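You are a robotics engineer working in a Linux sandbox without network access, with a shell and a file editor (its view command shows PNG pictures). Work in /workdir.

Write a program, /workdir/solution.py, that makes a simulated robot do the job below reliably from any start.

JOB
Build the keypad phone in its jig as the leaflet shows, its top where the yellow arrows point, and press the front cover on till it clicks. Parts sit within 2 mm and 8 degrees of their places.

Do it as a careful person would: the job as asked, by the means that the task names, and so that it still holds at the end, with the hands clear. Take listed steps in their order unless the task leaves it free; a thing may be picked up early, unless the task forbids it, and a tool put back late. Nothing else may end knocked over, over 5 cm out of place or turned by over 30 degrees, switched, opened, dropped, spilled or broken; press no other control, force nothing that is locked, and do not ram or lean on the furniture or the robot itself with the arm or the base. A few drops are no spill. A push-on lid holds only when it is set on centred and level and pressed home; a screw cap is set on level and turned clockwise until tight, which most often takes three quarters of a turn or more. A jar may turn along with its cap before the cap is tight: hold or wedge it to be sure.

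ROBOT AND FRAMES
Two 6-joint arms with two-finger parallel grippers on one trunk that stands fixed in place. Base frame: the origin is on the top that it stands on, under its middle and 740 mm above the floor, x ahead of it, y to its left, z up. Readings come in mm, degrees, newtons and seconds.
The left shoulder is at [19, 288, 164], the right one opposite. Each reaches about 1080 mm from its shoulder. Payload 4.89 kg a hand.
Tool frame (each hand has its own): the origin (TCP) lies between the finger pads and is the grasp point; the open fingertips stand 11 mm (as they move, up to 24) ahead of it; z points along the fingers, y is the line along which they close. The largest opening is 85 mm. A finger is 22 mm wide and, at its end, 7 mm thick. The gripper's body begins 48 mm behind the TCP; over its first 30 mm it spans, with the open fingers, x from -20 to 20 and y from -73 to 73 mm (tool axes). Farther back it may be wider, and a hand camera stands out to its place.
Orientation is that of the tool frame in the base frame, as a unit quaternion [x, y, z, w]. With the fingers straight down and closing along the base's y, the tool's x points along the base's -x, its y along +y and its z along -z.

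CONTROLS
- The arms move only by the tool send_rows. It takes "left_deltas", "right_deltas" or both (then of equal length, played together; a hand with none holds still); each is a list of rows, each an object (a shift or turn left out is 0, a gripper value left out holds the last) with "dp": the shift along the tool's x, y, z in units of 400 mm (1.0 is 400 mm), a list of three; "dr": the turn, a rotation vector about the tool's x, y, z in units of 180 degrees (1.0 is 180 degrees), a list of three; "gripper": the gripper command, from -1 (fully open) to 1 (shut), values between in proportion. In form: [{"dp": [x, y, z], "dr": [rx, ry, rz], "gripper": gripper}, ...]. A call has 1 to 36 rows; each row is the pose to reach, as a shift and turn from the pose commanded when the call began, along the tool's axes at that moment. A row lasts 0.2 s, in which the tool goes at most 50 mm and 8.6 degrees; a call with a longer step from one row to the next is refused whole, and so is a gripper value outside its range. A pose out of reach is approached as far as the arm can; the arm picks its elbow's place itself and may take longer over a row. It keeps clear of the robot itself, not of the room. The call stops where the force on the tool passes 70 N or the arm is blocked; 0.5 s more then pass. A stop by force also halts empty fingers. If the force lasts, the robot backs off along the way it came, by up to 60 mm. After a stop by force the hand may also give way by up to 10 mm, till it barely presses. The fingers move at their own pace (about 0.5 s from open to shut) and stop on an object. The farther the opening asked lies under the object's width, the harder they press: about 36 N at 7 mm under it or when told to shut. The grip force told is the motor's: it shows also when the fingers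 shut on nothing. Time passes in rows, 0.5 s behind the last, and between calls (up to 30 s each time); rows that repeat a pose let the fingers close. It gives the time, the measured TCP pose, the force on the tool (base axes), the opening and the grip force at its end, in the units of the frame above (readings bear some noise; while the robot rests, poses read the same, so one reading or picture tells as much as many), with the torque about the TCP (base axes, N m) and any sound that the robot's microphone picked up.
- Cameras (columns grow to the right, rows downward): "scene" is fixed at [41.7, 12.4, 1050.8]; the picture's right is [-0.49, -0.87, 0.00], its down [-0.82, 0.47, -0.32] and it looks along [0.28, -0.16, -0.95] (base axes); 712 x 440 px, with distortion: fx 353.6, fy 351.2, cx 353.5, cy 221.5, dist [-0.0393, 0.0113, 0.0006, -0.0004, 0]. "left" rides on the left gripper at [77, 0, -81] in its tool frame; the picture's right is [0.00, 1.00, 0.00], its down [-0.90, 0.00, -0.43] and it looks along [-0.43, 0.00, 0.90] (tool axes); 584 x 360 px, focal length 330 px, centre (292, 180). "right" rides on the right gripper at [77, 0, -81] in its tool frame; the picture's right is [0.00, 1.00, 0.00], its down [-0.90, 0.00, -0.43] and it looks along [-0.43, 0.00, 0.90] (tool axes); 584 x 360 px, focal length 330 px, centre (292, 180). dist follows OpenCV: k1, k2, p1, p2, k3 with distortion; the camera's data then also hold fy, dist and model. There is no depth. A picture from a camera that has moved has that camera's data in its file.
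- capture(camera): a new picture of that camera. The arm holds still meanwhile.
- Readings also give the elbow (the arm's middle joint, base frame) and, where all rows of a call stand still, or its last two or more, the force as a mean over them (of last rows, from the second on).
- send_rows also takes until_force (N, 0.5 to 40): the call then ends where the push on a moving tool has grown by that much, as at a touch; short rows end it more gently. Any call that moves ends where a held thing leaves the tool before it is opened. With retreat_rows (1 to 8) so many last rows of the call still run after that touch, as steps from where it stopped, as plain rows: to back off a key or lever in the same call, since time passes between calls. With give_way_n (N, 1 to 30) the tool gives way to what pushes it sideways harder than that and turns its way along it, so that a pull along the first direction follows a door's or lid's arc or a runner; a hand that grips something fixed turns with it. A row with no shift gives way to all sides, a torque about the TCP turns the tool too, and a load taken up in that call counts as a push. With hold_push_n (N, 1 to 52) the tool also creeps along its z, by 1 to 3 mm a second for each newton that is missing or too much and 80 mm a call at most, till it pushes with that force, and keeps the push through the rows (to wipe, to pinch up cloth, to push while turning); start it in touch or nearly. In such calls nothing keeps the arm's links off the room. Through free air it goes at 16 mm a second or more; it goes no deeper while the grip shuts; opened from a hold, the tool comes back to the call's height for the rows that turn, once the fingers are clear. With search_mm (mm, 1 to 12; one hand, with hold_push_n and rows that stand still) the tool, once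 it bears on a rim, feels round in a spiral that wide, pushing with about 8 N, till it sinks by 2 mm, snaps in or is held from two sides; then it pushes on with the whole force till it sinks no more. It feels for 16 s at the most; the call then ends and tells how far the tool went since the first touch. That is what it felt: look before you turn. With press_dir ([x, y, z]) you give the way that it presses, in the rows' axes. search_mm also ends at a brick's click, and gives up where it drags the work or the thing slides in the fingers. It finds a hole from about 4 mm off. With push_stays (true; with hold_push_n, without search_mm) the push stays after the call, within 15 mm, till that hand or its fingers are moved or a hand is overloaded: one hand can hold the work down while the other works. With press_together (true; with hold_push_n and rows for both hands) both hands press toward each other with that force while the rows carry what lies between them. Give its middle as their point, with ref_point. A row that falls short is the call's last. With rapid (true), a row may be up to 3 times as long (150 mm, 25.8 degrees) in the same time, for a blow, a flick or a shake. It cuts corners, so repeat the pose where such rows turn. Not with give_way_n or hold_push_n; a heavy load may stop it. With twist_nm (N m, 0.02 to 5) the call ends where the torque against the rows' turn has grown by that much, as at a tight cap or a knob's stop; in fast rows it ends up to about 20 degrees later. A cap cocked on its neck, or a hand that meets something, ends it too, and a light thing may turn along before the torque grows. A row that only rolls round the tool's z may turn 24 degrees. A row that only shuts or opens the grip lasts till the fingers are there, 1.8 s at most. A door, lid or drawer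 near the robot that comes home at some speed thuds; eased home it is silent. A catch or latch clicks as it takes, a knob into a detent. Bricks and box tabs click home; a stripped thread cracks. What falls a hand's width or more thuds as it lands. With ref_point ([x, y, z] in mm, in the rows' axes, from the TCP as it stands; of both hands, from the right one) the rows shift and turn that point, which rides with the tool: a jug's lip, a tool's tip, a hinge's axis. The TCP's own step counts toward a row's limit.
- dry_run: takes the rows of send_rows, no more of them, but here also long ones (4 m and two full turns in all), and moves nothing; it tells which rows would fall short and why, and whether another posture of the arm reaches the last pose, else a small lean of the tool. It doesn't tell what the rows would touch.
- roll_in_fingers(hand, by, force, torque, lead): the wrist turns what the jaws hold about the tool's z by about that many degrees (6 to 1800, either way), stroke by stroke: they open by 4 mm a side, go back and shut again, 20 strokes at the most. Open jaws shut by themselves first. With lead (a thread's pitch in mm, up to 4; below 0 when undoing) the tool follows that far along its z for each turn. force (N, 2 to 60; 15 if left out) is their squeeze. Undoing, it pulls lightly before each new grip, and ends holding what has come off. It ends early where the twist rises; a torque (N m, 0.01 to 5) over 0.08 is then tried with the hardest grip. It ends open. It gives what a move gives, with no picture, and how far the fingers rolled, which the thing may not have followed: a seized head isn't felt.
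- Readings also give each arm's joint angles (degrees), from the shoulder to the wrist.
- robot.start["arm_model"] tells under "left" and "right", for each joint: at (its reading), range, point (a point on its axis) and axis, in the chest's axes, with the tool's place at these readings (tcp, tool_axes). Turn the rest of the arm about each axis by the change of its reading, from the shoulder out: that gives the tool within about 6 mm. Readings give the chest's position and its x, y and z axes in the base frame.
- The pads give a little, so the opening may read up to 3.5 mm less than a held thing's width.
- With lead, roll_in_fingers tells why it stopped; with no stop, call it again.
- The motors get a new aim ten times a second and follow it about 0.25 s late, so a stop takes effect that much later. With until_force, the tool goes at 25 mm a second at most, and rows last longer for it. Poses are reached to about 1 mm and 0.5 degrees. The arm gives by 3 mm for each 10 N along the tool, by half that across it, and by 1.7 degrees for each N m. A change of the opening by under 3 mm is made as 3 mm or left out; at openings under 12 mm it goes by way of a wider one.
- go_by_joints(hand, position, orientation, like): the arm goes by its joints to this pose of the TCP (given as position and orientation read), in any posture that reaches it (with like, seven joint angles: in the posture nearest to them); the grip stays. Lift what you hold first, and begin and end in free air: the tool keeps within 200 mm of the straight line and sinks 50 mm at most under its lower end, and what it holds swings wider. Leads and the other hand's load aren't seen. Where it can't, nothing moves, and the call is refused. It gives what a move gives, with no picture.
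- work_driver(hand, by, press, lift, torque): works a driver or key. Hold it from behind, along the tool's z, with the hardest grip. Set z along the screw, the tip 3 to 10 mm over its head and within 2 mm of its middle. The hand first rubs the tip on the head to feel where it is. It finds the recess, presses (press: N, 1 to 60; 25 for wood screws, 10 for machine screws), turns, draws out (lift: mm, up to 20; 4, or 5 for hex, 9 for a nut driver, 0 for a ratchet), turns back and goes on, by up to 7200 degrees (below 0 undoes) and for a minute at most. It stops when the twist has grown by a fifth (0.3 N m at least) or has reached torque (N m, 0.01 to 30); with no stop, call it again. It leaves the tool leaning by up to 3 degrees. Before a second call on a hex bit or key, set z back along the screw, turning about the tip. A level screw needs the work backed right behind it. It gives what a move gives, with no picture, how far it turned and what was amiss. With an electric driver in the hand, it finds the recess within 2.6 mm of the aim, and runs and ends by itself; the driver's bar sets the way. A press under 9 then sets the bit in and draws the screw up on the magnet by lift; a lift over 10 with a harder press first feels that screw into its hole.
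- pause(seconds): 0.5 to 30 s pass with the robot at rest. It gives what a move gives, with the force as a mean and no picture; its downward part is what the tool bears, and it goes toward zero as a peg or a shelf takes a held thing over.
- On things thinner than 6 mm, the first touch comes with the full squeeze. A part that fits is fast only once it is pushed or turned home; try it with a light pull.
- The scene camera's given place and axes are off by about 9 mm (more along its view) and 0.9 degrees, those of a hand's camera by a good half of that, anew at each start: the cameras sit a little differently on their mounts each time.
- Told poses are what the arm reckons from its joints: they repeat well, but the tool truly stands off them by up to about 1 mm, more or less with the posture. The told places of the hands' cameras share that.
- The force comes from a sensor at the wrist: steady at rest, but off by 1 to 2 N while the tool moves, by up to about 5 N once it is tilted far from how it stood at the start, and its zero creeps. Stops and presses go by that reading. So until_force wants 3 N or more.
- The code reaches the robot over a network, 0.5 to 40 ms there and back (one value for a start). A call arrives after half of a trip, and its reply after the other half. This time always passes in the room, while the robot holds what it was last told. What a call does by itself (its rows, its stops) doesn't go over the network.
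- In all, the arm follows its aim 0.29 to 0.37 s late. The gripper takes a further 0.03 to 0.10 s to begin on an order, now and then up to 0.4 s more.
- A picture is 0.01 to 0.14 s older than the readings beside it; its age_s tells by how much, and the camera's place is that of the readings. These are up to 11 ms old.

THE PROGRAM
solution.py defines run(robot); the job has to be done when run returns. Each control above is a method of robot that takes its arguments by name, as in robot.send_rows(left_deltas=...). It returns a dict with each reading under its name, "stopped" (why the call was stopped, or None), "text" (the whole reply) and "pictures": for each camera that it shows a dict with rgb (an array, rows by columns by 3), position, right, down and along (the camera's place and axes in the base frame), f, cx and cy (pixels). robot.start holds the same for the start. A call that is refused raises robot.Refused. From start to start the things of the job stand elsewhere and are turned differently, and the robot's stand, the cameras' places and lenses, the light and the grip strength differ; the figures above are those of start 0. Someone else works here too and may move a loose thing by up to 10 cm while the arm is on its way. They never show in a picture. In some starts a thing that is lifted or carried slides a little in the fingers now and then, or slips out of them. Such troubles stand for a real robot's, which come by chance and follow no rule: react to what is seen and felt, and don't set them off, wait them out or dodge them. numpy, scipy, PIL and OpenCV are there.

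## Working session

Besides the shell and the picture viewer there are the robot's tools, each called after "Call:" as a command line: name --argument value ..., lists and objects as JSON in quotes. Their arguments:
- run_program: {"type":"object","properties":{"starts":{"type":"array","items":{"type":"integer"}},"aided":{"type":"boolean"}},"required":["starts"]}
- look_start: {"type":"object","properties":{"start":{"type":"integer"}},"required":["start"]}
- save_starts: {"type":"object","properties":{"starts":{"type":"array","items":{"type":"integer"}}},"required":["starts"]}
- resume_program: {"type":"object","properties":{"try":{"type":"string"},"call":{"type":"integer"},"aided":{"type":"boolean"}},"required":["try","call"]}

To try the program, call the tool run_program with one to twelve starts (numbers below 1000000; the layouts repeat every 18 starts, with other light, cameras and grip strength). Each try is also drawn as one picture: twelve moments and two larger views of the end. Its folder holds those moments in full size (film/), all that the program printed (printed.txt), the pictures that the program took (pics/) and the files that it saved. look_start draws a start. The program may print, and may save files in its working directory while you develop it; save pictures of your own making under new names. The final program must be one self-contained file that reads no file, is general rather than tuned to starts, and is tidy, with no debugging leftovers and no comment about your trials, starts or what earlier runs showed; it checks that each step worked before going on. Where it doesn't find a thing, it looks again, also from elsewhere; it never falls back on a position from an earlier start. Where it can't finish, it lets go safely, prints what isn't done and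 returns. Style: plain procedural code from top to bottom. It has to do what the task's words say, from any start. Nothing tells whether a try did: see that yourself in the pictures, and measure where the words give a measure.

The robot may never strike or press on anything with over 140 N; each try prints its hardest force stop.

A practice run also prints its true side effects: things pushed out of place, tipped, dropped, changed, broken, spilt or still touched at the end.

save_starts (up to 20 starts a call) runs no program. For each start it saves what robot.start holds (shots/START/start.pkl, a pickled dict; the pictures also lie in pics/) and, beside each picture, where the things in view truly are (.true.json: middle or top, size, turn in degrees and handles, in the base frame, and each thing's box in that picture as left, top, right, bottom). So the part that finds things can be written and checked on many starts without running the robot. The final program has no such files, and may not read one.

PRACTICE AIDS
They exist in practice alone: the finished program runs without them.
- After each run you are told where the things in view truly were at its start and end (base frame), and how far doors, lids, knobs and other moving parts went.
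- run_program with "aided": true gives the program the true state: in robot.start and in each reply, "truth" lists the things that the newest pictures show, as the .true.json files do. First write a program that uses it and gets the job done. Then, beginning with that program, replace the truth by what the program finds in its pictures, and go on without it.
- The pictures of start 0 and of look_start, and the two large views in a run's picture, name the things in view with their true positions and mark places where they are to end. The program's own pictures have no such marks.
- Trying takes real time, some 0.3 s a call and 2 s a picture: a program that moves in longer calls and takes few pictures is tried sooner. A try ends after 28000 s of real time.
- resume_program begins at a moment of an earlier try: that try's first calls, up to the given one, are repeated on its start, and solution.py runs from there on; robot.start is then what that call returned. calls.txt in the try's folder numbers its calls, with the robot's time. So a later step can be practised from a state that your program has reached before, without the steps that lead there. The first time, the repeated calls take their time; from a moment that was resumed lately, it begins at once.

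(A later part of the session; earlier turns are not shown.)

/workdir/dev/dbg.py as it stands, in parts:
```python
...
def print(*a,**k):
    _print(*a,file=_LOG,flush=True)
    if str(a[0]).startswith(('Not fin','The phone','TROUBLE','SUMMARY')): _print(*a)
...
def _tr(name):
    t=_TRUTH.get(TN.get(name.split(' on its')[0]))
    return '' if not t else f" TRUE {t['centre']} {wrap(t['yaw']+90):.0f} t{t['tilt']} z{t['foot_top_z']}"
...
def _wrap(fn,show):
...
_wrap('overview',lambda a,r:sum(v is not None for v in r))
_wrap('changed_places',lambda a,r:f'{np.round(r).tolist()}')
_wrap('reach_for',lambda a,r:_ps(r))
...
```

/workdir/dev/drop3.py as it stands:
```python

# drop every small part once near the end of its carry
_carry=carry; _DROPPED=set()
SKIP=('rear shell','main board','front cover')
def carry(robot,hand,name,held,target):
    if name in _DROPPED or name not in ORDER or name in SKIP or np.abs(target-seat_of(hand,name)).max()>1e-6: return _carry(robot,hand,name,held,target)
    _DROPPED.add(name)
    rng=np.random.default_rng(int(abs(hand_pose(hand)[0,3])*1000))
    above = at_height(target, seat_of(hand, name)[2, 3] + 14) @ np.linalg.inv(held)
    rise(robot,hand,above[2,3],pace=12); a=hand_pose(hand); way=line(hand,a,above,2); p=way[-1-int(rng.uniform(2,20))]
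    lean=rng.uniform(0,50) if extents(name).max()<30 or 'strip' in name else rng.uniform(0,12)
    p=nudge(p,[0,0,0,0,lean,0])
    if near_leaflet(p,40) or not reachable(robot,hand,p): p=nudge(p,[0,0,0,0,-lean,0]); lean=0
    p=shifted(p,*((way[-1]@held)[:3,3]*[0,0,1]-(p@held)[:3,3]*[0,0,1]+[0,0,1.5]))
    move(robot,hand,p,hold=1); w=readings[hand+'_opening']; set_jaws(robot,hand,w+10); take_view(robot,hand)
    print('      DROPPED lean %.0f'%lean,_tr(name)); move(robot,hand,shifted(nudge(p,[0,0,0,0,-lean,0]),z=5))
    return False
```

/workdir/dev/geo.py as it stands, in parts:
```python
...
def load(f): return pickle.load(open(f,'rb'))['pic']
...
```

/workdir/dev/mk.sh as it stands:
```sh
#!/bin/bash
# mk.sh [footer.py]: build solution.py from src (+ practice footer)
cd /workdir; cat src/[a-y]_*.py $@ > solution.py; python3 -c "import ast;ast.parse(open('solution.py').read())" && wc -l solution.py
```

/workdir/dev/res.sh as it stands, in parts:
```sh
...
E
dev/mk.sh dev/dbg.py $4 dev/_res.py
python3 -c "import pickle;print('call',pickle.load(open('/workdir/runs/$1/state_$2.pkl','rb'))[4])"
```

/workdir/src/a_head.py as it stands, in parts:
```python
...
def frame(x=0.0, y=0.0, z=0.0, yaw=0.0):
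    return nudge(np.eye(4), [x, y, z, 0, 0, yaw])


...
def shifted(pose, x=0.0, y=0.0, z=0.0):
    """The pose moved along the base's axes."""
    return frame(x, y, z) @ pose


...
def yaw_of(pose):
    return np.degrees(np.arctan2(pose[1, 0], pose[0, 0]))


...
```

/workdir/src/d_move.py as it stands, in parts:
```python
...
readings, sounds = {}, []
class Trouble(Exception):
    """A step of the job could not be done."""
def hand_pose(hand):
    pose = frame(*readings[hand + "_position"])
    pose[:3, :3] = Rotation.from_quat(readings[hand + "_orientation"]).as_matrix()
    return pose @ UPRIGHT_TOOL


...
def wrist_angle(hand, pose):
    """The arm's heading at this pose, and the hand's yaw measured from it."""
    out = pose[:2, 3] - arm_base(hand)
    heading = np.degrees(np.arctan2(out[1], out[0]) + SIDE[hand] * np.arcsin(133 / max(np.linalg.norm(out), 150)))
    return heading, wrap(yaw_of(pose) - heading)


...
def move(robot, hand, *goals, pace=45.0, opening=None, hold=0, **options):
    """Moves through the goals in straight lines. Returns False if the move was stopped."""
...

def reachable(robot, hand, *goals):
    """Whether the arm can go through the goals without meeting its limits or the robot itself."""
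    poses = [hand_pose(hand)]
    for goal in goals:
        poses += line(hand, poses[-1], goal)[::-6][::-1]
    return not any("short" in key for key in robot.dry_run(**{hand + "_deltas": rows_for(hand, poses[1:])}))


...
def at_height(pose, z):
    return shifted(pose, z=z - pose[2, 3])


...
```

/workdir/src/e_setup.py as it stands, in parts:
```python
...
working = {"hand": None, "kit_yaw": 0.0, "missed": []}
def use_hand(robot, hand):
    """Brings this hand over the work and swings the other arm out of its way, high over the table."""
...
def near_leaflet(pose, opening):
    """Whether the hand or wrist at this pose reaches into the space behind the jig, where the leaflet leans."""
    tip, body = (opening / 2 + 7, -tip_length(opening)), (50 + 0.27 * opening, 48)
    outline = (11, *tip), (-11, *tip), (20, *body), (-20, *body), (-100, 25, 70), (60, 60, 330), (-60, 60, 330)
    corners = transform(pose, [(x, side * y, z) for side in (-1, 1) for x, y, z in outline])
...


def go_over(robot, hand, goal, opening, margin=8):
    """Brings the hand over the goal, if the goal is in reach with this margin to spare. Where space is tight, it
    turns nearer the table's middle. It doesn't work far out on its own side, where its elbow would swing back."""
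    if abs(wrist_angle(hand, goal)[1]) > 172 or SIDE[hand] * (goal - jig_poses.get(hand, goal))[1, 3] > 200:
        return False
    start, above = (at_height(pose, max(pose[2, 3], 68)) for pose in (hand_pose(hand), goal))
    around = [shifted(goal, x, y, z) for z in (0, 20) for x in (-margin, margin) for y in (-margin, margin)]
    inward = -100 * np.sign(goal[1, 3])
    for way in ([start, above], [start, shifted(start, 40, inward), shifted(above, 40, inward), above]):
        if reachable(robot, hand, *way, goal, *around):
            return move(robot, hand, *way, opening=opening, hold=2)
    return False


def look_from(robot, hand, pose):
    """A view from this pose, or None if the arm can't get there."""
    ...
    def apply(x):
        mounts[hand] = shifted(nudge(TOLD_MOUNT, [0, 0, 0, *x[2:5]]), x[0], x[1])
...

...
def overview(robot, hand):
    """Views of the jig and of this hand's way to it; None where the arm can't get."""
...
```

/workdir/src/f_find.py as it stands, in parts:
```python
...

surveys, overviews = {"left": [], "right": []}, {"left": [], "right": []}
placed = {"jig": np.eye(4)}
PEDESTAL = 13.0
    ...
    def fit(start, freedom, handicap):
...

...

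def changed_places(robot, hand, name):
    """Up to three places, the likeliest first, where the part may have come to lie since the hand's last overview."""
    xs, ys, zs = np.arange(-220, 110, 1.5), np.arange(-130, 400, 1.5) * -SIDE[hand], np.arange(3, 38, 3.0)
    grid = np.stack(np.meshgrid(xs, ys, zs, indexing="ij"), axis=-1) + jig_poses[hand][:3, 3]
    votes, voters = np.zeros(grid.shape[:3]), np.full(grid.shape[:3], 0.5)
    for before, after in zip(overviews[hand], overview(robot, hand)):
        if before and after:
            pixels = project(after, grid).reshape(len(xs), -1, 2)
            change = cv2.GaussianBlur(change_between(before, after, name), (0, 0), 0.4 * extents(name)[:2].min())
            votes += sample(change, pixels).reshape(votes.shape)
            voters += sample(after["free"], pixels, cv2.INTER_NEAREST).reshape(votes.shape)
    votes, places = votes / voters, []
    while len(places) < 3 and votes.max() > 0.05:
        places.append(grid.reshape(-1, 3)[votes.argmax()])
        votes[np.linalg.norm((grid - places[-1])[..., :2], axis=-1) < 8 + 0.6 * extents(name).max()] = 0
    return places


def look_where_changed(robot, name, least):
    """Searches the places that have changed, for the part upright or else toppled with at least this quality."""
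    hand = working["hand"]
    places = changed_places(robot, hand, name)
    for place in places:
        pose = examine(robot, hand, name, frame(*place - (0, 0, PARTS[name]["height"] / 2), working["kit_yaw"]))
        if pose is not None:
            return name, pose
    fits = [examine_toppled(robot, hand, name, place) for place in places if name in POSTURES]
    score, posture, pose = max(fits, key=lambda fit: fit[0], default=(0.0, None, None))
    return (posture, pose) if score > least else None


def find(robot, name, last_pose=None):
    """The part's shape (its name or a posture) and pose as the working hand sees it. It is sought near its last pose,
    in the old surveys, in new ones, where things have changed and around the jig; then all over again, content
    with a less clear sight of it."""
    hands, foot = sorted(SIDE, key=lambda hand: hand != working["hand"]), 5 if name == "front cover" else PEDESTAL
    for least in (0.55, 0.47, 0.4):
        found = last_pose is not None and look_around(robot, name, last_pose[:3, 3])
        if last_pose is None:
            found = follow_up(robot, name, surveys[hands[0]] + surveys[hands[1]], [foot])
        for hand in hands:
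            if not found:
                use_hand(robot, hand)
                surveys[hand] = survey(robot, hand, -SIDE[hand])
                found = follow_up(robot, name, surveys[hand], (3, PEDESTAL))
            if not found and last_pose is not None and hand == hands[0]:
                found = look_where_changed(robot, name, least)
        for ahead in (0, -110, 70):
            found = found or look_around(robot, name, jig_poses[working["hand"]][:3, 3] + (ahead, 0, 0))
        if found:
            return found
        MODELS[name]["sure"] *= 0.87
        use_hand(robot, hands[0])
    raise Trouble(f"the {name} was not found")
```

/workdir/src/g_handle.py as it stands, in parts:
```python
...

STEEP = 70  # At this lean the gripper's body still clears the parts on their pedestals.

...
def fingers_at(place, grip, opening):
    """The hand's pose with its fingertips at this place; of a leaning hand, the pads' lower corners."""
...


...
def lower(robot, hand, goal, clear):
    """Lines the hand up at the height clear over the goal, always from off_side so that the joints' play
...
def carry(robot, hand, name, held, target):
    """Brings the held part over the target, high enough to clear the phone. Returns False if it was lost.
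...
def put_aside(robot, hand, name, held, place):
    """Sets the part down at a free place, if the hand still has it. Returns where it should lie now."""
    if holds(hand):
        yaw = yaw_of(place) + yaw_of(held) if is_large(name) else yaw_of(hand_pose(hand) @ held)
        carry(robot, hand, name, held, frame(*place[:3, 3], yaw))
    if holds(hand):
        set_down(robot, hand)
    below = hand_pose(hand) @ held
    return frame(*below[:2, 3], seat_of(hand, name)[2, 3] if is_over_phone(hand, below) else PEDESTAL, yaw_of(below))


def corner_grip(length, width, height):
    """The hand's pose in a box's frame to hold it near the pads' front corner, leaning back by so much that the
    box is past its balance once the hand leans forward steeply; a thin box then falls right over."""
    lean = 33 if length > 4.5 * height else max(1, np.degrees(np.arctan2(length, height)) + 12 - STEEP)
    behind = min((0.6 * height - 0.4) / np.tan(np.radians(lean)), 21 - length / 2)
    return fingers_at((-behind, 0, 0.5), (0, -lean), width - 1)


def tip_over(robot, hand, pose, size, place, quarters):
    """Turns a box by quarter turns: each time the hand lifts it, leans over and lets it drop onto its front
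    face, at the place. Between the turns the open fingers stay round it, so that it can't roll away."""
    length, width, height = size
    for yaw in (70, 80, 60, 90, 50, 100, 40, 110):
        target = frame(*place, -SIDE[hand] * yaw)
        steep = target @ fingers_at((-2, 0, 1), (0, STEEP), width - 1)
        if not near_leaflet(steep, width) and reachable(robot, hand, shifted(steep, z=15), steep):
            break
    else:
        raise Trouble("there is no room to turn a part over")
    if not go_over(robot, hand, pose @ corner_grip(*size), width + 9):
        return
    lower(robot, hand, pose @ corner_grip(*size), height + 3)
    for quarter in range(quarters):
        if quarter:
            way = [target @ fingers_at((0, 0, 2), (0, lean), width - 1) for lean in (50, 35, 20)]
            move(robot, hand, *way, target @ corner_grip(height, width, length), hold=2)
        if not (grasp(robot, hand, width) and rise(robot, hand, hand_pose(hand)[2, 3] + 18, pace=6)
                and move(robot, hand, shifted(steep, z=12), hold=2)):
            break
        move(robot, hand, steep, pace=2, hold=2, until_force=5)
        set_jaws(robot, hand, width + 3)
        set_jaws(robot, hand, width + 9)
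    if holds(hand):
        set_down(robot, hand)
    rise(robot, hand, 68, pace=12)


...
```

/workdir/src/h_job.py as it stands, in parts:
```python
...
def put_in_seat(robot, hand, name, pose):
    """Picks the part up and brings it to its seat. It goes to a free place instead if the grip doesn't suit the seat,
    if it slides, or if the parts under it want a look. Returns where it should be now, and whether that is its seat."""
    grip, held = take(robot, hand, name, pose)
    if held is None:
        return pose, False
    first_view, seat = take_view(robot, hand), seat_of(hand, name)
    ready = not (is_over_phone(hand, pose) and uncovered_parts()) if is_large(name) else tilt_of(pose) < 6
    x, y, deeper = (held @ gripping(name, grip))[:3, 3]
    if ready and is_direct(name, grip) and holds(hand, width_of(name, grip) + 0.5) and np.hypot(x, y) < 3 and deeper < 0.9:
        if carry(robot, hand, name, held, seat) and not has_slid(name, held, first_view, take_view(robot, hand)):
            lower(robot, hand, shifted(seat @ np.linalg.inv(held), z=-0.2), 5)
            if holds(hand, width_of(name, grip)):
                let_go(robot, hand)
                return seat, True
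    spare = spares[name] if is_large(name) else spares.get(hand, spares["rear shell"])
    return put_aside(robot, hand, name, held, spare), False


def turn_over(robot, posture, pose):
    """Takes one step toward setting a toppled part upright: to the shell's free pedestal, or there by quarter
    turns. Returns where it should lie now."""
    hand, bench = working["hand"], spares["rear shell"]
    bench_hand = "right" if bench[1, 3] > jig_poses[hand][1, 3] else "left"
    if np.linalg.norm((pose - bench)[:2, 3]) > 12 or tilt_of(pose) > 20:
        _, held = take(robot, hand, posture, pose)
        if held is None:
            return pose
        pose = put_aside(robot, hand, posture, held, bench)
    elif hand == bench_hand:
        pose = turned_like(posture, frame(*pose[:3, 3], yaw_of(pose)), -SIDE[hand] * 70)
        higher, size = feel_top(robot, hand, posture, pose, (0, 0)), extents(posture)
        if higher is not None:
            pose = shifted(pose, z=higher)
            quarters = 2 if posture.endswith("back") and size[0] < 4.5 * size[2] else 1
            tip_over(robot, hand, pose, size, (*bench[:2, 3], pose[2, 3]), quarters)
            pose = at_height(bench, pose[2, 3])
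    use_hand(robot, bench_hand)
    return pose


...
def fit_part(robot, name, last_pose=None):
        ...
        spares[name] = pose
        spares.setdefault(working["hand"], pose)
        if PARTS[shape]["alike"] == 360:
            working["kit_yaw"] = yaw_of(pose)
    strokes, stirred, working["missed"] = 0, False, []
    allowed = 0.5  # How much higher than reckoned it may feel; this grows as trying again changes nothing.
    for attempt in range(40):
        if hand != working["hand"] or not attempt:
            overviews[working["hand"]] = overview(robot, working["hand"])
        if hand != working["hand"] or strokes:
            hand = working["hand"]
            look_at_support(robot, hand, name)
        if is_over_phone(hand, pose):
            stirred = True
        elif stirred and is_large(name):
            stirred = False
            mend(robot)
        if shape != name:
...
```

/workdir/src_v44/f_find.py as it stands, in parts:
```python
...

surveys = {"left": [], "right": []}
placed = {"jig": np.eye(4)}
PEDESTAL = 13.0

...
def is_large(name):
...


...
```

```bash
cd /workdir; python3 - <<'E'
import json,glob
B=[]
for s in range(18):
    fs=glob.glob(f'shots/{s}/pics/*.true.json')
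    o={}
    for f in fs:
        d=json.load(open(f)); d=d if isinstance(d,list) else d.get('things',d)
        for t in d: o[t['name']]=t
    j=[k for k in o if 'jig' in k]
    print(s,o.get('rear shell',{}).get('centre'),o.get('rear shell',{}).get('yaw'),o.get('front cover',{}).get('centre'),o[j[0]]['centre'] if j else None)
    if 'rear shell' in o: B.append(o['rear shell']['centre'][:2])
print(B)
E
```

```text
0 [263.0, 45.0, 19.0] -83.0 [285.0, -272.0, 10.0] None
1 [261.0, 66.0, 19.0] -60.0 [286.0, -187.0, 10.0] None
2 [256.0, 26.0, 19.0] -88.0 [261.0, -233.0, 10.0] None
3 [210.0, 144.0, 19.0] -98.0 [295.0, -112.0, 10.0] None
4 [221.0, 86.0, 19.0] -78.0 [282.0, -194.0, 10.0] None
5 [214.0, 119.0, 19.0] -84.0 [347.0, -152.0, 11.0] None
6 [195.0, 9.0, 19.0] -87.0 [253.0, -253.0, 10.0] None
7 [256.0, 100.0, 19.0] -65.0 [282.0, -187.0, 10.0] None
8 [299.0, 24.0, 19.0] -91.0 [272.0, -220.0, 10.0] None
9 [95.0, 121.0, 19.0] -87.0 [171.0, -136.0, 10.0] None
10 [280.0, 118.0, 19.0] -95.0 [326.0, -123.0, 9.0] None
11 [262.0, 169.0, 19.0] -87.0 [377.0, -167.0, 10.0] None
12 [294.0, 75.0, 19.0] -96.0 [298.0, -294.0, 10.0] None
13 [245.0, 34.0, 19.0] -64.0 [302.0, -249.0, 10.0] None
14 [189.0, 68.0, 19.0] -104.0 [227.0, -292.0, 10.0] None
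15 [258.0, 105.0, 19.0] -83.0 [229.0, -217.0, 10.0] None
16 [266.0, 57.0, 19.0] -91.0 [245.0, -241.0, 10.0] None
17 [238.0, 150.0, 19.0] -115.0 [293.0, -117.0, 10.0] None
[[263.0, 45.0], [261.0, 66.0], [256.0, 26.0], [210.0, 144.0], [221.0, 86.0], [214.0, 119.0], [195.0, 9.0], [256.0, 100.0], [299.0, 24.0], [95.0, 121.0], [280.0, 118.0], [262.0, 169.0], [294.0, 75.0], [245.0, 34.0], [189.0, 68.0], [258.0, 105.0], [266.0, 57.0], [238.0, 150.0]]
```

```bash
cd /workdir; cat > dev/steep.py <<'E'

def run(robot):
    readings.update(robot.start)
    hand='right'; use_hand(robot,hand)
    for b in [[263.0, 45.0],[210.0, 144.0],[195.0, 9.0],[95.0, 121.0],[262.0, 169.0],[189,68]]:
        move(robot,hand,frame(*b,150,0))
        for lean in (-33,-40,-22,64):
            s=''
            for yaw in range(-180,180,15):
                goal=fingers_at((*b,13.5),(yaw,lean),30)
                s+='#' if abs(wrist_angle(hand,goal)[1])<172 and reachable(robot,hand,at_height(goal,68),goal) else '.'
            print(b,'%4d'%lean,s[:12],s[12:],'heading %.0f'%wrist_angle(hand,goal)[0])
E
dev/mk.sh dev/steep.py
```

```text
1492 solution.py
```

Call:
run_program --starts '[0]'

```text
start 0: the program ran to its end; ended at 22 s after 562 calls; force stops 0; side effects: none; picture: runs/050_start0/film.png
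truly, at the start (base frame, mm): rear shell middle [263.0, 45.0, 19.0], turned -83.0 degrees; flat battery middle [213.0, 211.0, 16.0], turned -83.0 degrees; round loudspeaker middle [275.0, 243.0, 16.0], turned -83.0 degrees; main board middle [254.0, 125.0, 14.0], turned -83.0 degrees; display middle [245.0, -350.0, 15.0], turned -94.0 degrees; call key strip middle [241.0, -411.0, 16.0], turned -94.0 degrees; number keypad middle [320.0, -355.0, 16.0], turned -94.0 degrees; front cover middle [285.0, -272.0, 10.0], turned -94.0 degrees; leaflet middle [590.0, -148.0, 133.0], turned -89.0 degrees; parts board middle [277.0, 138.0, 7.0], turned -83.0 degrees
truly, at the end (base frame, mm): rear shell middle [263.0, 45.0, 19.0], turned -83.0 degrees; flat battery middle [213.0, 211.0, 16.0], turned -83.0 degrees; round loudspeaker middle [275.0, 243.0, 16.0], turned -83.0 degrees; square camera middle [280.0, 199.0, 16.0], turned -83.0 degrees; torch lamp middle [352.0, 102.0, 16.0], turned -83.0 degrees; headphone socket middle [346.0, 151.0, 16.0], turned -83.0 degrees; vibration motor middle [334.0, 250.0, 16.0], turned -83.0 degrees; main board middle [254.0, 125.0, 14.0], turned -83.0 degrees; front cover middle [285.0, -272.0, 10.0], turned -94.0 degrees; parts board middle [277.0, 138.0, 7.0], turned -83.0 degrees; parts board middle [301.0, -335.0, 7.0], turned -94.0 degrees
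[263.0, 45.0]  -33 ###.######## ############ heading 51
[263.0, 45.0]  -40 ###.######## ############ heading 50
[263.0, 45.0]  -22 ###.######## ############ heading 51
[263.0, 45.0]   64 ....######## ###########. heading 53
[210.0, 144.0]  -33 ####.####### ############ heading 62
[210.0, 144.0]  -40 ####.####### ..########## heading 61
[210.0, 144.0]  -22 ####.####### ############ heading 62
[210.0, 144.0]   64 .....####### #######....# heading 64
[195.0, 9.0]  -33 ####.####### ############ heading 55
[195.0, 9.0]  -40 ####.######. .########### heading 54
[195.0, 9.0]  -22 ####.####### ############ heading 55
[195.0, 9.0]   64 ........#### ##########.. heading 57
[95.0, 121.0]  -33 #####.####.. .....####### heading 72
[95.0, 121.0]  -40 #####.####.. .....####### heading 71
[95.0, 121.0]  -22 #####.#####. ....######## heading 72
[95.0, 121.0]   64 ......###### #####....... heading 74
[262.0, 169.0]  -33 ####.####### ############ heading 58
[262.0, 169.0]  -40 ####.####### ############ heading 58
[262.0, 169.0]  -22 ####.####### ############ heading 59
[262.0, 169.0]   64 .....####### #######....# heading 60
[189, 68]  -33 ####.####### ############ heading 59
[189, 68]  -40 ####.######. ..########## heading 59
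[189, 68]  -22 ####.####### ############ heading 60
[189, 68]   64 .....####### #######.###. heading 62
```

```bash
cd /workdir; for r in runs/*_start{9,27,45,63}; do [ -f $r/log.txt ] && { echo $r; awk '/----------- battery/{f=1} /----------- camera/{f=0} f' $r/log.txt | grep 'reach_for\|blocked\|short' | cut -c1-170 | head -8; }; done 2>/dev/null | tail -70; grep -n "def reach_for" -A22 src_v44/g_handle.py
```

```text
runs/023_start9
runs/024_start9
runs/025_start27
[180 v41] reach_for (90, -15) 
[204 v45] reach_for (90, 0) 
      ! call 295 {'right hand out of reach, approached as far as the arm can': "row 5 (row 5: the arm would meet the robot's body; short by 6.0 mm and 0.0 "} ([121.9 309.
[295 v53] reach_for (270, 30) 
      ! call 296 {'right hand out of reach, approached as far as the arm can': "row 1 (row 1: the arm would meet the robot's body; short by 11.0 mm and 0.0"} ([121.6 311.
      ! call 297 {'right hand out of reach, approached as far as the arm can': "row 2 (row 2: the arm would meet the robot's body; short by 5.0 mm and 0.0 "} ([121.7 311.
      ! call 298 {'right hand out of reach, approached as far as the arm can': "row 15 (row 15: the arm would meet the robot's body; short by 4.0 mm and 0."} ([121.7 311.
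      ! call 303 {'stopped': "stopped in row 23 (right hand): the arm was blocked (arm near the robot's b"} ([139.1 236.8  67.5]) [[0.3, 0.6, 0.7]]
runs/034_start45
[206 v44] reach_for (90, -15) 
[235 v49] reach_for (90, 0) 
runs/035_start45
[202 v44] reach_for (90, -15) 
[229 v49] reach_for (90, 0) 
[412 v57] reach_for (300, 45) 
      ! call 419 {'right hand out of reach, approached as far as the arm can': "row 1 (row 1: the arm would meet the robot's body; short by 3.0 mm and 1.0 "} ([123.4 310.
      ! call 426 {'right hand out of reach, approached as far as the arm can': "row 1 (row 1: the arm would meet the robot's body; short by 6.0 mm and 0.0 "} ([123.8 310.
      ! call 428 {'stopped': 'stopped in row 5 (right hand): the arm was blocked (forearm on something ou', 'hardest press of base, trunk or arm so far': '49 N'} ([112.4 
[464 v67] reach_for (30, 0) 
[489 v71] reach_for (0, 0) 
runs/036_start45
runs/037_start45
runs/038_start45
runs/039_start63
[181 v39] reach_for (90, -15) 
[206 v43] reach_for (90, 0) 
[387 v51] reach_for (300, 45) 
      ! call 393 {'right hand out of reach, approached as far as the arm can': "row 1 (row 1: the arm would meet the robot's body; short by 6.0 mm and 0.0 "} ([124.4 310.
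      ! call 394 {'right hand out of reach, approached as far as the arm can': "row 1 (row 1: the arm would meet the robot's body; short by 10.0 mm and 1.0"} ([124.4 310.
[526 v54] reach_for (300, 45) 
      ! call 533 {'right hand out of reach, approached as far as the arm can': "row 1 (row 1: the arm would meet the robot's body; short by 3.0 mm and 1.0 "} ([120.2 307.
      ! call 535 {'right hand out of reach, approached as far as the arm can': "row 2 (row 2: the arm would meet the robot's body; short by 6.0 mm and 1.0 "} ([120.2 306.
runs/041_start63
runs/042_start63
runs/044_start63
[186 v40] reach_for (90, -15) 
[212 v44] reach_for (90, 0) 
[263 v55] reach_for (90, 0) 
[286 v59] reach_for (90, 0) 
[464 v67] reach_for (300, 45) 
      ! call 467 {'right hand out of reach, approached as far as the arm can': "row 1 (row 1: the arm would meet the robot's body; short by 4.0 mm and 0.0 "} ([125.2 310.
      ! call 471 {'right hand out of reach, approached as far as the arm can': "row 1 (row 1: the arm would meet the robot's body; short by 4.0 mm and 1.0 "} ([124.3 309.
      ! call 479 {'right hand out of reach, approached as far as the arm can': "row 1 (row 1: the arm would meet the robot's body; short by 6.0 mm and 0.0 "} ([125.4 310.
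runs/045_start63
runs/046_start63
[225 v52] reach_for (90, -15) 
[250 v56] reach_for (90, 0) 
[324 v75] reach_for (90, 0) 
[352 v79] reach_for (90, 0) 
      ! call 535 {'stopped': "stopped in row 10 (right hand): the arm was blocked (arm near the robot's b"} ([132.5 291.7  84.7]) [[-1.6, -1.6, -0.6]]
[759 v91] reach_for (270, 60) 
      ! call 762 {'stopped': 'stopped in row 2 (right hand): the arm was blocked (forearm on something ou'} ([120.  303.5  75.1]) [[-2.4, -3.7, -0.9]]
      ! call 764 {'stopped': 'stopped in row 2 (right hand): the arm was blocked (forearm on something ou'} ([118.9 303.7  75.8]) [[-2.7, -4.3, -0.6]]
30:def reach_for(robot, hand, name, pose, variation):
31-    """Brings the hand over the part for the most upright grip that the arm can reach, and returns that grip.
32-    Each variation favours another yaw; some lean the hand, since the pads' corners fit into narrower gaps."""
33-    turns = sorted(range(0, 360, 30 if PARTS[name]["alike"] == 1 else 90), key=lambda turn: (turn - 75 * variation) % 180)
34-    leans = (45, 30, 0) if variation % 4 > 1 and not is_large(name) else (0, 15, -15, 30, 45, -30, 60)
35-    grips = [(PARTS[name]["grip_yaw"] + turn, lean) for lean in leans for turn in turns]
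36-    grips = [grip for grip in grips if width_of(name, grip) < 70]
37-    grips.sort(key=lambda grip: near_leaflet(pose @ gripping(name, grip), width_of(name, grip) + 9))
38-    for margin, grip in product((8, 3, 0), grips):
39-        if go_over(robot, hand, pose @ gripping(name, grip), feeling(name, grip)[1], margin):
40-            return grip
41-    raise Trouble(f"the {name} is out of reach")
42-
43-
44-def untilted(hand, goal):
45-    """The goal, but with the slight tilt that the hand has now: correcting that would shift the fingers."""
46-    pose = frame(yaw=wrap(yaw_of(goal) - yaw_of(hand_pose(hand)))) @ hand_pose(hand)
47-    pose[:3, 3] = goal[:3, 3]
48-    return pose
49-
50-
51-def off_side(hand, goal, amount, height):
52-    """A pose over the goal and a little to one side, round the arm's base."""
```

```bash
cd /workdir; grep -rh -o "forearm on something[^;']*" runs/*/printed.txt runs/*/calls.txt runs/*/log.txt 2>/dev/null | sort | uniq -c; grep -h "hardest press" runs/0[34]*/log.txt | cut -c1-250 | head; grep -l "forearm on" runs/*/log.txt; sed -n '760,766p' runs/046_start63/calls.txt; python3 - <<'E'
import pickle,numpy as np
np.set_printoptions(precision=2,suppress=True,linewidth=200)
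d=pickle.load(open('shots/9/start.pkl','rb'))
print(d['arm_model']['right'])
print(d['chest position'])
v=pickle.load(open(__import__('glob').glob('runs/046_start63/v091*')[0],'rb'))
print({k:x for k,x in v['r'].items() if k.startswith('right') or 'stop' in k or 'press' in k})
E
```

```text
      5 forearm on something ou
      ! call 428 {'stopped': 'stopped in row 5 (right hand): the arm was blocked (forearm on something ou', 'hardest press of base, trunk or arm so far': '49 N'} ([112.4 232.4  67.2]) [[-0.7, -0.9, -2.0]]
      ! call 429 {'hardest press of base, trunk or arm so far': '49 N'} ([112.3 232.3  67.3]) [[-0.8, -0.4, -2.2]]
      ! call 431 {'hardest press of base, trunk or arm so far': '49 N'} ([105.2 157.3  58.1]) [[-0.8, -0.6, -1.2]]
      ! call 433 {'hardest press of base, trunk or arm so far': '49 N'} ([ 98.8 200.9  68.1]) [[0.2, -0.2, 0.4]]
      ! call 436 {'hardest press of base, trunk or arm so far': '49 N'} ([101.7 136.   68.2]) [[0.5, 0.0, 0.3]]
      ! call 437 {'hardest press of base, trunk or arm so far': '49 N'} ([102.2 130.   68.3]) [[0.1, 0.6, 0.3]]
      ! call 440 {'hardest press of base, trunk or arm so far': '49 N'} ([100.6 189.6  92.2]) [[0.5, 0.0, 0.4]]
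      ! call 441 {'hardest press of base, trunk or arm so far': '49 N'} ([ 99.4 195.7  95.2]) [[0.6, -0.4, 0.0]]
      ! call 444 {'hardest press of base, trunk or arm so far': '49 N'} ([100.6 134.6  94.9]) [[0.4, 0.3, 0.2]]
      ! call 447 {'hardest press of base, trunk or arm so far': '49 N'} ([100.  165.6  95. ]) [[0.7, -0.3, 0.0]]
runs/035_start45/log.txt
runs/046_start63/log.txt
760 450.6 s dry_run
761 452.1 s send_rows
762 454.2 s send_rows
763 455.1 s send_rows
764 457.7 s send_rows
765 457.7 s capture
766 460.1 s send_rows
{'at': [15.97, 6.63, 0.0, 86.9, 93.51, 89.99, 15.97], 'range': [[-170.0, 170.0], [-95.0, 112.0], [0.0, 0.0], [2.0, 164.0], [-66.0, 273.0], [-170.0, 170.0], [-175.0, 175.0]], 'point': [[60.0, -420.0, 0.0], [22.0, -287.3, 0.0], [22.0, -287.3, 0.0], [105.2, -399.8, 422.2], [481.4, -292.1, 398.1], [446.4, -170.0, 398.1], [542.6, -142.5, 298.1]], 'axis': [[0.0, 0.0, 1.0], [-0.2751, 0.9614, 0.0], [0.0, 0.0, 0.0], [-0.2751, 0.9614, 0.0], [0.2751, -0.9614, 0.0], [-0.9614, -0.2751, 0.0003], [-0.0003, 0.0, -1.0]], 'slides': [False, False, False, False, False, False, False], 'tcp': [542.5, -142.5, 156.0], 'tool_axes': [[-1.0, 0.0001, 0.0003], [0.0001, 1.0, 0.0], [-0.0003, 0.0, -1.0]]}
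[0.1, -0.0, 164.1]
{'stopped': 'stopped in row 2 (right hand): the arm was blocked (forearm on something outside); the commanded pose is now the measured one', 'right_position': [118.9, 303.7, 75.8], 'right_orientation': [0.594, 0.626, 0.346, -0.369], 'right_force': [-2.7, -4.3, -0.6], 'right_torque': [0.41, -0.21, -0.35], 'right_opening': 26.6, 'right_grasp_force': 0.1, 'right_joint angles': [67.1, 43.9, 0.0, 113.2, 215.1, 67.3, 166.8], 'right_elbow': [168.1, -145.9, 471.1], "right joints allow a turn about the tool's z of": [0.0, -340.0], 'right_mean force': [-2.37, -4.16, -0.44], 'stopped in row 36 (left hand)': "the force on the tool changed by as much as was asked; the commanded pose now lies on the row's line, as far along as the tool got", 'stopped in row 9 (right hand)': "the force on the tool changed by as much as was asked; the commanded pose now lies on the row's line, as far along as the tool got", 'stopped in row 8 (right hand)': "the force on the tool changed by as much as was asked; the commanded pose now lies on the row's line, as far along as the tool got", 'stopped in row 3 (right hand)': 'the held thing left the tool; the commanded pose is now the measured one', 'stopped in row 4 (right hand)': "the force on the tool changed by as much as was asked; the commanded pose now lies on the row's line, as far along as the tool got", 'stopped in row 7 (right hand)': "the force on the tool changed by as much as was asked; the commanded pose now lies on the row's line, as far along as the tool got", 'stopped in row 15 (right hand)': "the force on the tool changed by as much as was asked; the commanded pose now lies on the row's line, as far along as the tool got", 'stops so far': 3, 'stopped in row 10 (right hand)': "the arm was blocked (arm near the robot's body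); the commanded pose is now the measured one", 'hardest press of base, trunk or arm so far': '71 N', 'stopped in row 2 (right hand)': 'the arm was blocked (forearm on something outside); the commanded pose is now the measured one'}
```

```bash
cd /workdir; python3 - <<'E'
import pickle,numpy as np
from scipy.spatial.transform import Rotation as R
np.set_printoptions(precision=1,suppress=True,linewidth=200)
d=pickle.load(open('shots/9/start.pkl','rb')); m=d['arm_model']['right']
def fk(q):
    P=np.array(m['point']+[m['tcp']],float); A=np.array(m['axis'],float)
    for i in range(7):
        if not A[i].any(): continue
        r=R.from_rotvec(A[i]/np.linalg.norm(A[i])*(q[i]-m['at'][i]),degrees=True)
        P[i+1:]=r.apply(P[i+1:]-P[i])+P[i]; A[i+1:]=r.apply(A[i+1:])
    return P+d['chest position']
print(fk([67.1, 43.9, 0.0, 113.2, 215.1, 67.3, 166.8]))
E
awk '/\[412 v57\]/{f=1} f' runs/035_start45/log.txt | cut -c1-200| head -16
```

```text
[[  60.1 -420.   164.1]
 [ -67.1 -366.3  164.1]
 [ -67.1 -366.3  164.1]
 [ 168.3 -145.8  470.4]
 [ 227.7   -5.3  109.2]
 [ 110.7   44.1  109.2]
 [ 126.2  180.1  145.2]
 [ 119.   303.8   75.8]]
[412 v57] reach_for (300, 45) 
[417 v57] feel_top loudspeaker -0.29 F [-0.3, 0.1, 0.1] TRUE [120.0, 318.0, 16.0] 3 t0 z[13.0, 18.0] 
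      ! call 419 {'right hand out of reach, approached as far as the arm can': "row 1 (row 1: the arm would meet the robot's body; short by 3.0 mm and 1.0 "} ([123.4 310.5  50.1]) [[-0.2, -0.5, -0.9]]
      refine: hand-frame shift [-0.18 -0.26] yaw 1.8 q 0.95
[422 v58] lower err [-0.13  0.16 -0.13] yaw 0.01 F [-0.4, -0.6, -0.8] 
[424 v57] pick <11.50 0.00 -24.39 | 67.9 t45.2> opening 17.6 f 19.1  TRUE [119.0, 318.0, 16.0] 3 t0 z[13.0, 19.0]
      ! call 426 {'right hand out of reach, approached as far as the arm can': "row 1 (row 1: the arm would meet the robot's body; short by 6.0 mm and 0.0 "} ([123.8 310.4  40.4]) [[-0.5, -0.7, -1.5]]
      ! call 428 {'stopped': 'stopped in row 5 (right hand): the arm was blocked (forearm on something ou', 'hardest press of base, trunk or arm so far': '49 N'} ([112.4 232.4  67.2]) [[-0.7, -0.9, -2
      ! call 429 {'hardest press of base, trunk or arm so far': '49 N'} ([112.3 232.3  67.3]) [[-0.8, -0.4, -2.2]]
      DROPPED lean 43  TRUE [103.0, 247.0, 8.0] 5 t0 z[5.0, 10.0]
      ! call 431 {'hardest press of base, trunk or arm so far': '49 N'} ([105.2 157.3  58.1]) [[-0.8, -0.6, -1.2]]
      ! call 433 {'hardest press of base, trunk or arm so far': '49 N'} ([ 98.8 200.9  68.1]) [[0.2, -0.2, 0.4]]
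      ! call 436 {'hardest press of base, trunk or arm so far': '49 N'} ([101.7 136.   68.2]) [[0.5, 0.0, 0.3]]
      ! call 437 {'hardest press of base, trunk or arm so far': '49 N'} ([102.2 130.   68.3]) [[0.1, 0.6, 0.3]]
[438 v60] examine loudspeaker guess <100.19 165.06 13.00 | 2.8 t0.0> -> None  TRUE [103.0, 247.0, 8.0] 5 t0 z[5.0, 10.0]
      ! call 440 {'hardest press of base, trunk or arm so far': '49 N'} ([100.6 189.6  92.2]) [[0.5, 0.0, 0.4]]
```

```bash
cd /workdir; cp -r src src_v46; python3 - <<'E'
def sub(f,a,b):
    s=open(f).read(); assert s.count(a)==1,(f,a,s.count(a)); open(f,'w').write(s.replace(a,b))
d='src/d_move.py'
sub(d,'''def reachable(robot, hand, *goals):
    """Whether the arm can go through the goals without meeting its limits or the robot itself."""
    poses = [hand_pose(hand)]
''','''def forearm_height(hand, pose):
    """The height of the forearm's end, which sinks as the hand leans toward the arm's base."""
    inward = -pose[:2, 2] @ frame(yaw=wrist_angle(hand, pose)[0])[:2, 0]
    return pose[2, 3] + 242 * pose[2, 2] - 100 * inward / np.hypot(inward, pose[2, 2])


def reachable(robot, hand, *goals):
    """Whether the arm can go through the goals without meeting its limits, the robot itself or the jig."""
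    if any(forearm_height(hand, goal) < 120 for goal in goals):
        return False
    poses = [hand_pose(hand)]
''')
e='src/e_setup.py'
sub(e,'''    start, above = (at_height(pose, max(pose[2, 3], 68)) for pose in (hand_pose(hand), goal))
    around = [shifted(goal, x, y, z) for z in (0, 20) for x in (-margin, margin) for y in (-margin, margin)]
    inward = -100 * np.sign(goal[1, 3])
    for way in ([start, above], [start, shifted(start, 40, inward), shifted(above, 40, inward), above]):
        if reachable(robot, hand, *way, goal, *around):
            return move(robot, hand, *way, opening=opening, hold=2)
    return False
''','''    around = [shifted(goal, x, y, z) for z in (0, 20) for x in (-margin, margin) for y in (-margin, margin)]
    for detour in (False, True):
        way = [at_height(pose, max(pose[2, 3], 68)) for pose in (hand_pose(hand), goal)]
        if detour:
            way[1:1] = [shifted(pose, 40, -100 * np.sign(goal[1, 3])) for pose in way]
        if reachable(robot, hand, *way, goal, *around) and move(robot, hand, *way, opening=opening, hold=2):
            return True
    return False
''')
g='src/g_handle.py'
sub(g,'STEEP = 70 ','STEEP = 64 ')
sub(g,'''    lean = 33 if length > 4.5 * height else max(1, np.degrees(np.arctan2(length, height)) + 12 - STEEP)
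    behind = min((0.6 * height - 0.4) / np.tan(np.radians(lean)), 21 - length / 2)
''','''    lean = max(1, (103 if length > 4.5 * height else np.degrees(np.arctan2(length, height)) + 12) - STEEP)
    behind = min((0.5 * height - 0.4) / np.tan(np.radians(lean)), 21 - length / 2)
''')
sub(g,'''    if not go_over(robot, hand, pose @ corner_grip(*size), width + 9):
        return
    lower(robot, hand, pose @ corner_grip(*size), height + 3)
''','''    for goal in (pose @ corner_grip(*size), pose @ frame(yaw=180) @ corner_grip(*size)):
        if go_over(robot, hand, goal, width + 9):
            break
    else:
        raise Trouble("a toppled part is out of reach")
    lower(robot, hand, goal, height + 3)
''')
sub(g,'''        yaw = yaw_of(place) + yaw_of(held) if is_large(name) else yaw_of(hand_pose(hand) @ held)
        carry(robot, hand, name, held, frame(*place[:3, 3], yaw))
''','''        yaw = yaw_of(place) + yaw_of(held) if is_large(name) else yaw_of(hand_pose(hand) @ held)
        for turn in (0, 45, -45, 90, -90, 135, -135, 180, 0):
            target = frame(*place[:3, 3], yaw + turn)
            goal = target @ np.linalg.inv(held)
            if is_large(name) or not near_leaflet(goal, 30) and reachable(robot, hand, shifted(goal, z=25), goal):
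                break
        carry(robot, hand, name, held, target)
''')
h='src/h_job.py'
sub(h,'''        if held is None:
            return pose
        pose = put_aside(robot, hand, posture, held, bench)
''','''        pose = pose if held is None else put_aside(robot, hand, posture, held, bench)
''')
sub(h,'''    use_hand(robot, bench_hand)
    return pose
''','''    if np.linalg.norm((pose - bench)[:2, 3]) <= 12:
        use_hand(robot, bench_hand)
    return pose
''')
sub(h,'''            overviews[working["hand"]] = overview(robot, working["hand"])
''','''            overviews[working["hand"]][1:] = [overview(robot, working["hand"])]
''')
f='src/f_find.py'
sub(f,'''surveys, overviews = {"left": [], "right": []}, {"left": [], "right": []}
''','''surveys = {"left": [], "right": []}
overviews = {"left": [], "right": []}  # Each hand's first and latest.
''')
sub(f,'''def changed_places(robot, hand, name):
    """Up to three places, the likeliest first, where the part may have come to lie since the hand's last overview."""
''','''def changed_places(robot, hand, name, earlier):
    """Up to four places, the likeliest first, where the part may have come to lie since an earlier overview."""
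''')
sub(f,'zip(overviews[hand], overview(robot, hand))','zip(earlier, overview(robot, hand))')
sub(f,'len(places) < 3 and','len(places) < 4 and')
sub(f,'''def look_where_changed(robot, name, least):
''','''def look_where_changed(robot, name, earlier, least):
''')
sub(f,'places = changed_places(robot, hand, name)','places = changed_places(robot, hand, name, earlier)')
sub(f,'''    score, posture, pose = max(fits, key=lambda fit: fit[0], default=(0.0, None, None))
    return (posture, pose) if score > least else None
''','''    ranked = [(score - 0.03 * rank, (posture, pose)) for rank, (score, posture, pose) in enumerate(fits) if score > least]
    return max(ranked, key=lambda fit: fit[0], default=(0, None))[1]
''')
sub(f,'''    for least in (0.55, 0.47, 0.4):
''','''    for least, since_start in ((0.55, False), (0.47, False), (0.55, True), (0.4, False)):
''')
sub(f,'''            if not found and last_pose is not None and hand == hands[0]:
                found = look_where_changed(robot, name, least)
''','''            if not found and overviews[hand] and (since_start or hand == hands[0]):
                found = look_where_changed(robot, name, overviews[hand][0 if since_start else -1], least)
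''')
sub(f,'MODELS[name]["sure"] *= 0.87','MODELS[name]["sure"] *= 0.9')
sub('dev/dbg.py',"_wrap('changed_places',lambda a,r:f'{np.round(r).tolist()}')","_wrap('changed_places',lambda a,r:f'{np.round(r).tolist()}'+_tr(a[2]))")
E
cat dev/res.sh; cat dev/drop.py dev/drop2.py dev/off.py
```

```text
#!/bin/bash
# res.sh RUN part [last part]: build a practice program that resumes before that part; prints the call number
cd /workdir
cat > dev/_res.py <<E

def run(robot):
    robot=_Proxy(robot); readings.update(robot.start)
    m,j,p,w,n,first,sol=pickle.load(open('/workdir/runs/$1/state_$2.pkl','rb'))
    for k in ORDER: MODELS[k]['solids']=sol[k]
    mounts.update(m); jig_poses.update(j); placed.update(p); working.update(w); spares.update(w.get('spares',{})); _CALLS[0]=n
    surveys.update(pickle.load(open('/workdir/runs/$1/surveys.pkl','rb')))
    names=ORDER; last='$3'.replace('_',' ')
    try:
        for name in names[names.index(first):names.index(last)+1 if last else None]:
            if fit_part(robot,name) and not is_large(name): mend(robot)
        if not last: press_cover(robot)
    except Trouble as e: print('TROUBLE',e)
    rise(robot,working['hand'],150)
E
dev/mk.sh dev/dbg.py $4 dev/_res.py
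python3 -c "import pickle;print('call',pickle.load(open('/workdir/runs/$1/state_$2.pkl','rb'))[4])"

_carry=carry; _DROPPED=set()
def carry(robot,hand,name,held,target):
    if name in _DROPPED or name not in ORDER: return _carry(robot,hand,name,held,target)
    _DROPPED.add(name)
    rng=np.random.default_rng(int(abs(hand_pose(hand)[0,3])*1000))
    above = at_height(target, seat_of(hand, name)[2, 3] + 14) @ np.linalg.inv(held)
    rise(robot,hand,above[2,3],pace=12); a=hand_pose(hand); way=line(hand,a,above,5); p=way[int(rng.uniform(0,0.999)*len(way))]
    lean=rng.uniform(0,55) if name in POSTURES else rng.uniform(0,12)
    p=nudge(p,[0,0,0,0,lean,0])
    if near_leaflet(p,40) or not reachable(robot,hand,p): p=nudge(p,[0,0,0,0,-lean,0]); lean=0
    move(robot,hand,p,hold=1); w=readings[hand+'_opening']; set_jaws(robot,hand,w+10); take_view(robot,hand)
    print('      DROPPED lean %.0f'%lean,_tr(name)); move(robot,hand,nudge(p,[0,0,0,0,-lean,0]))
    return False

ORDER[:]=['rear shell','main board','front cover']
NDROP=2
_carry=carry; _move=move; _DROPPED=[]; _ARM=[None]
def carry(robot,hand,name,held,target):
    if _DROPPED.count(name)<NDROP and name in ORDER and np.abs(target-seat_of(hand,name)).max()<1e-6: _ARM[0]=name
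    r=_carry(robot,hand,name,held,target); _ARM[0]=None
    return r
def move(robot,hand,*goals,**k):
    name=_ARM[0]
    if not name or k.get('pace')!=25: return _move(robot,hand,*goals,**k)
    _ARM[0]=None; _DROPPED.append(name)
    rng=np.random.default_rng(int(abs(hand_pose(hand)[0,3])*1000)+len(_DROPPED))
    way=[hand_pose(hand)]
    for g in goals: way+=line(hand,way[-1],g,10)
    way=way[1:int(rng.uniform(0.2,0.85)*len(way))+2]
    _move(robot,hand,*way[::-3][::-1]); p=way[-1]
    lean=rng.uniform(0,55) if name in POSTURES else rng.uniform(-5,5)
    q=nudge(p,[0,0,0,0,lean,0])
    if tilt_of(p)>10 or near_leaflet(q,40) or not reachable(robot,hand,q): q=p; lean=0
    _move(robot,hand,q,hold=1); w=readings[hand+'_opening']; set_jaws(robot,hand,w+10); take_view(robot,hand)
    print('      DROPPED lean %.0f'%lean,_tr(name)); _move(robot,hand,p)
    return False
def press_cover(robot): pass

_lower=lower; _rng=np.random.default_rng(int(abs(readings.get('x',0))))
_OFF=[None]
def lower(robot,hand,goal,clear):
    if _OFF[0]:
        name=_OFF[0]; _OFF[0]=None
        rng=np.random.default_rng(int(abs(goal[0,3])*1000)); a=rng.uniform(0,6.283); r=rng.uniform(1.3,2.3)
        goal=shifted(goal,r*np.cos(a),r*np.sin(a)); print(f'      offset {name} {r*np.cos(a):.1f} {r*np.sin(a):.1f}')
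    return _lower(robot,hand,goal,clear)
_hs=has_slid; _DONE=set()
def has_slid(name,*a):
    r=_hs(name,*a)
    if not r and name not in _DONE: _OFF[0]=name; _DONE.add(name)
    return r
```

```bash
cd /workdir; python3 - <<'E'
def sub(f,a,b):
    s=open(f).read(); assert s.count(a)==1,(f,a,s.count(a)); open(f,'w').write(s.replace(a,b))
f='src/f_find.py'
sub(f,'''(since_start or hand == hands[0])''','''(since_start or last_pose is not None and hand == hands[0])''')
E
dev/mk.sh dev/dbg.py dev/drop3.py
```

```text
1601 solution.py
```

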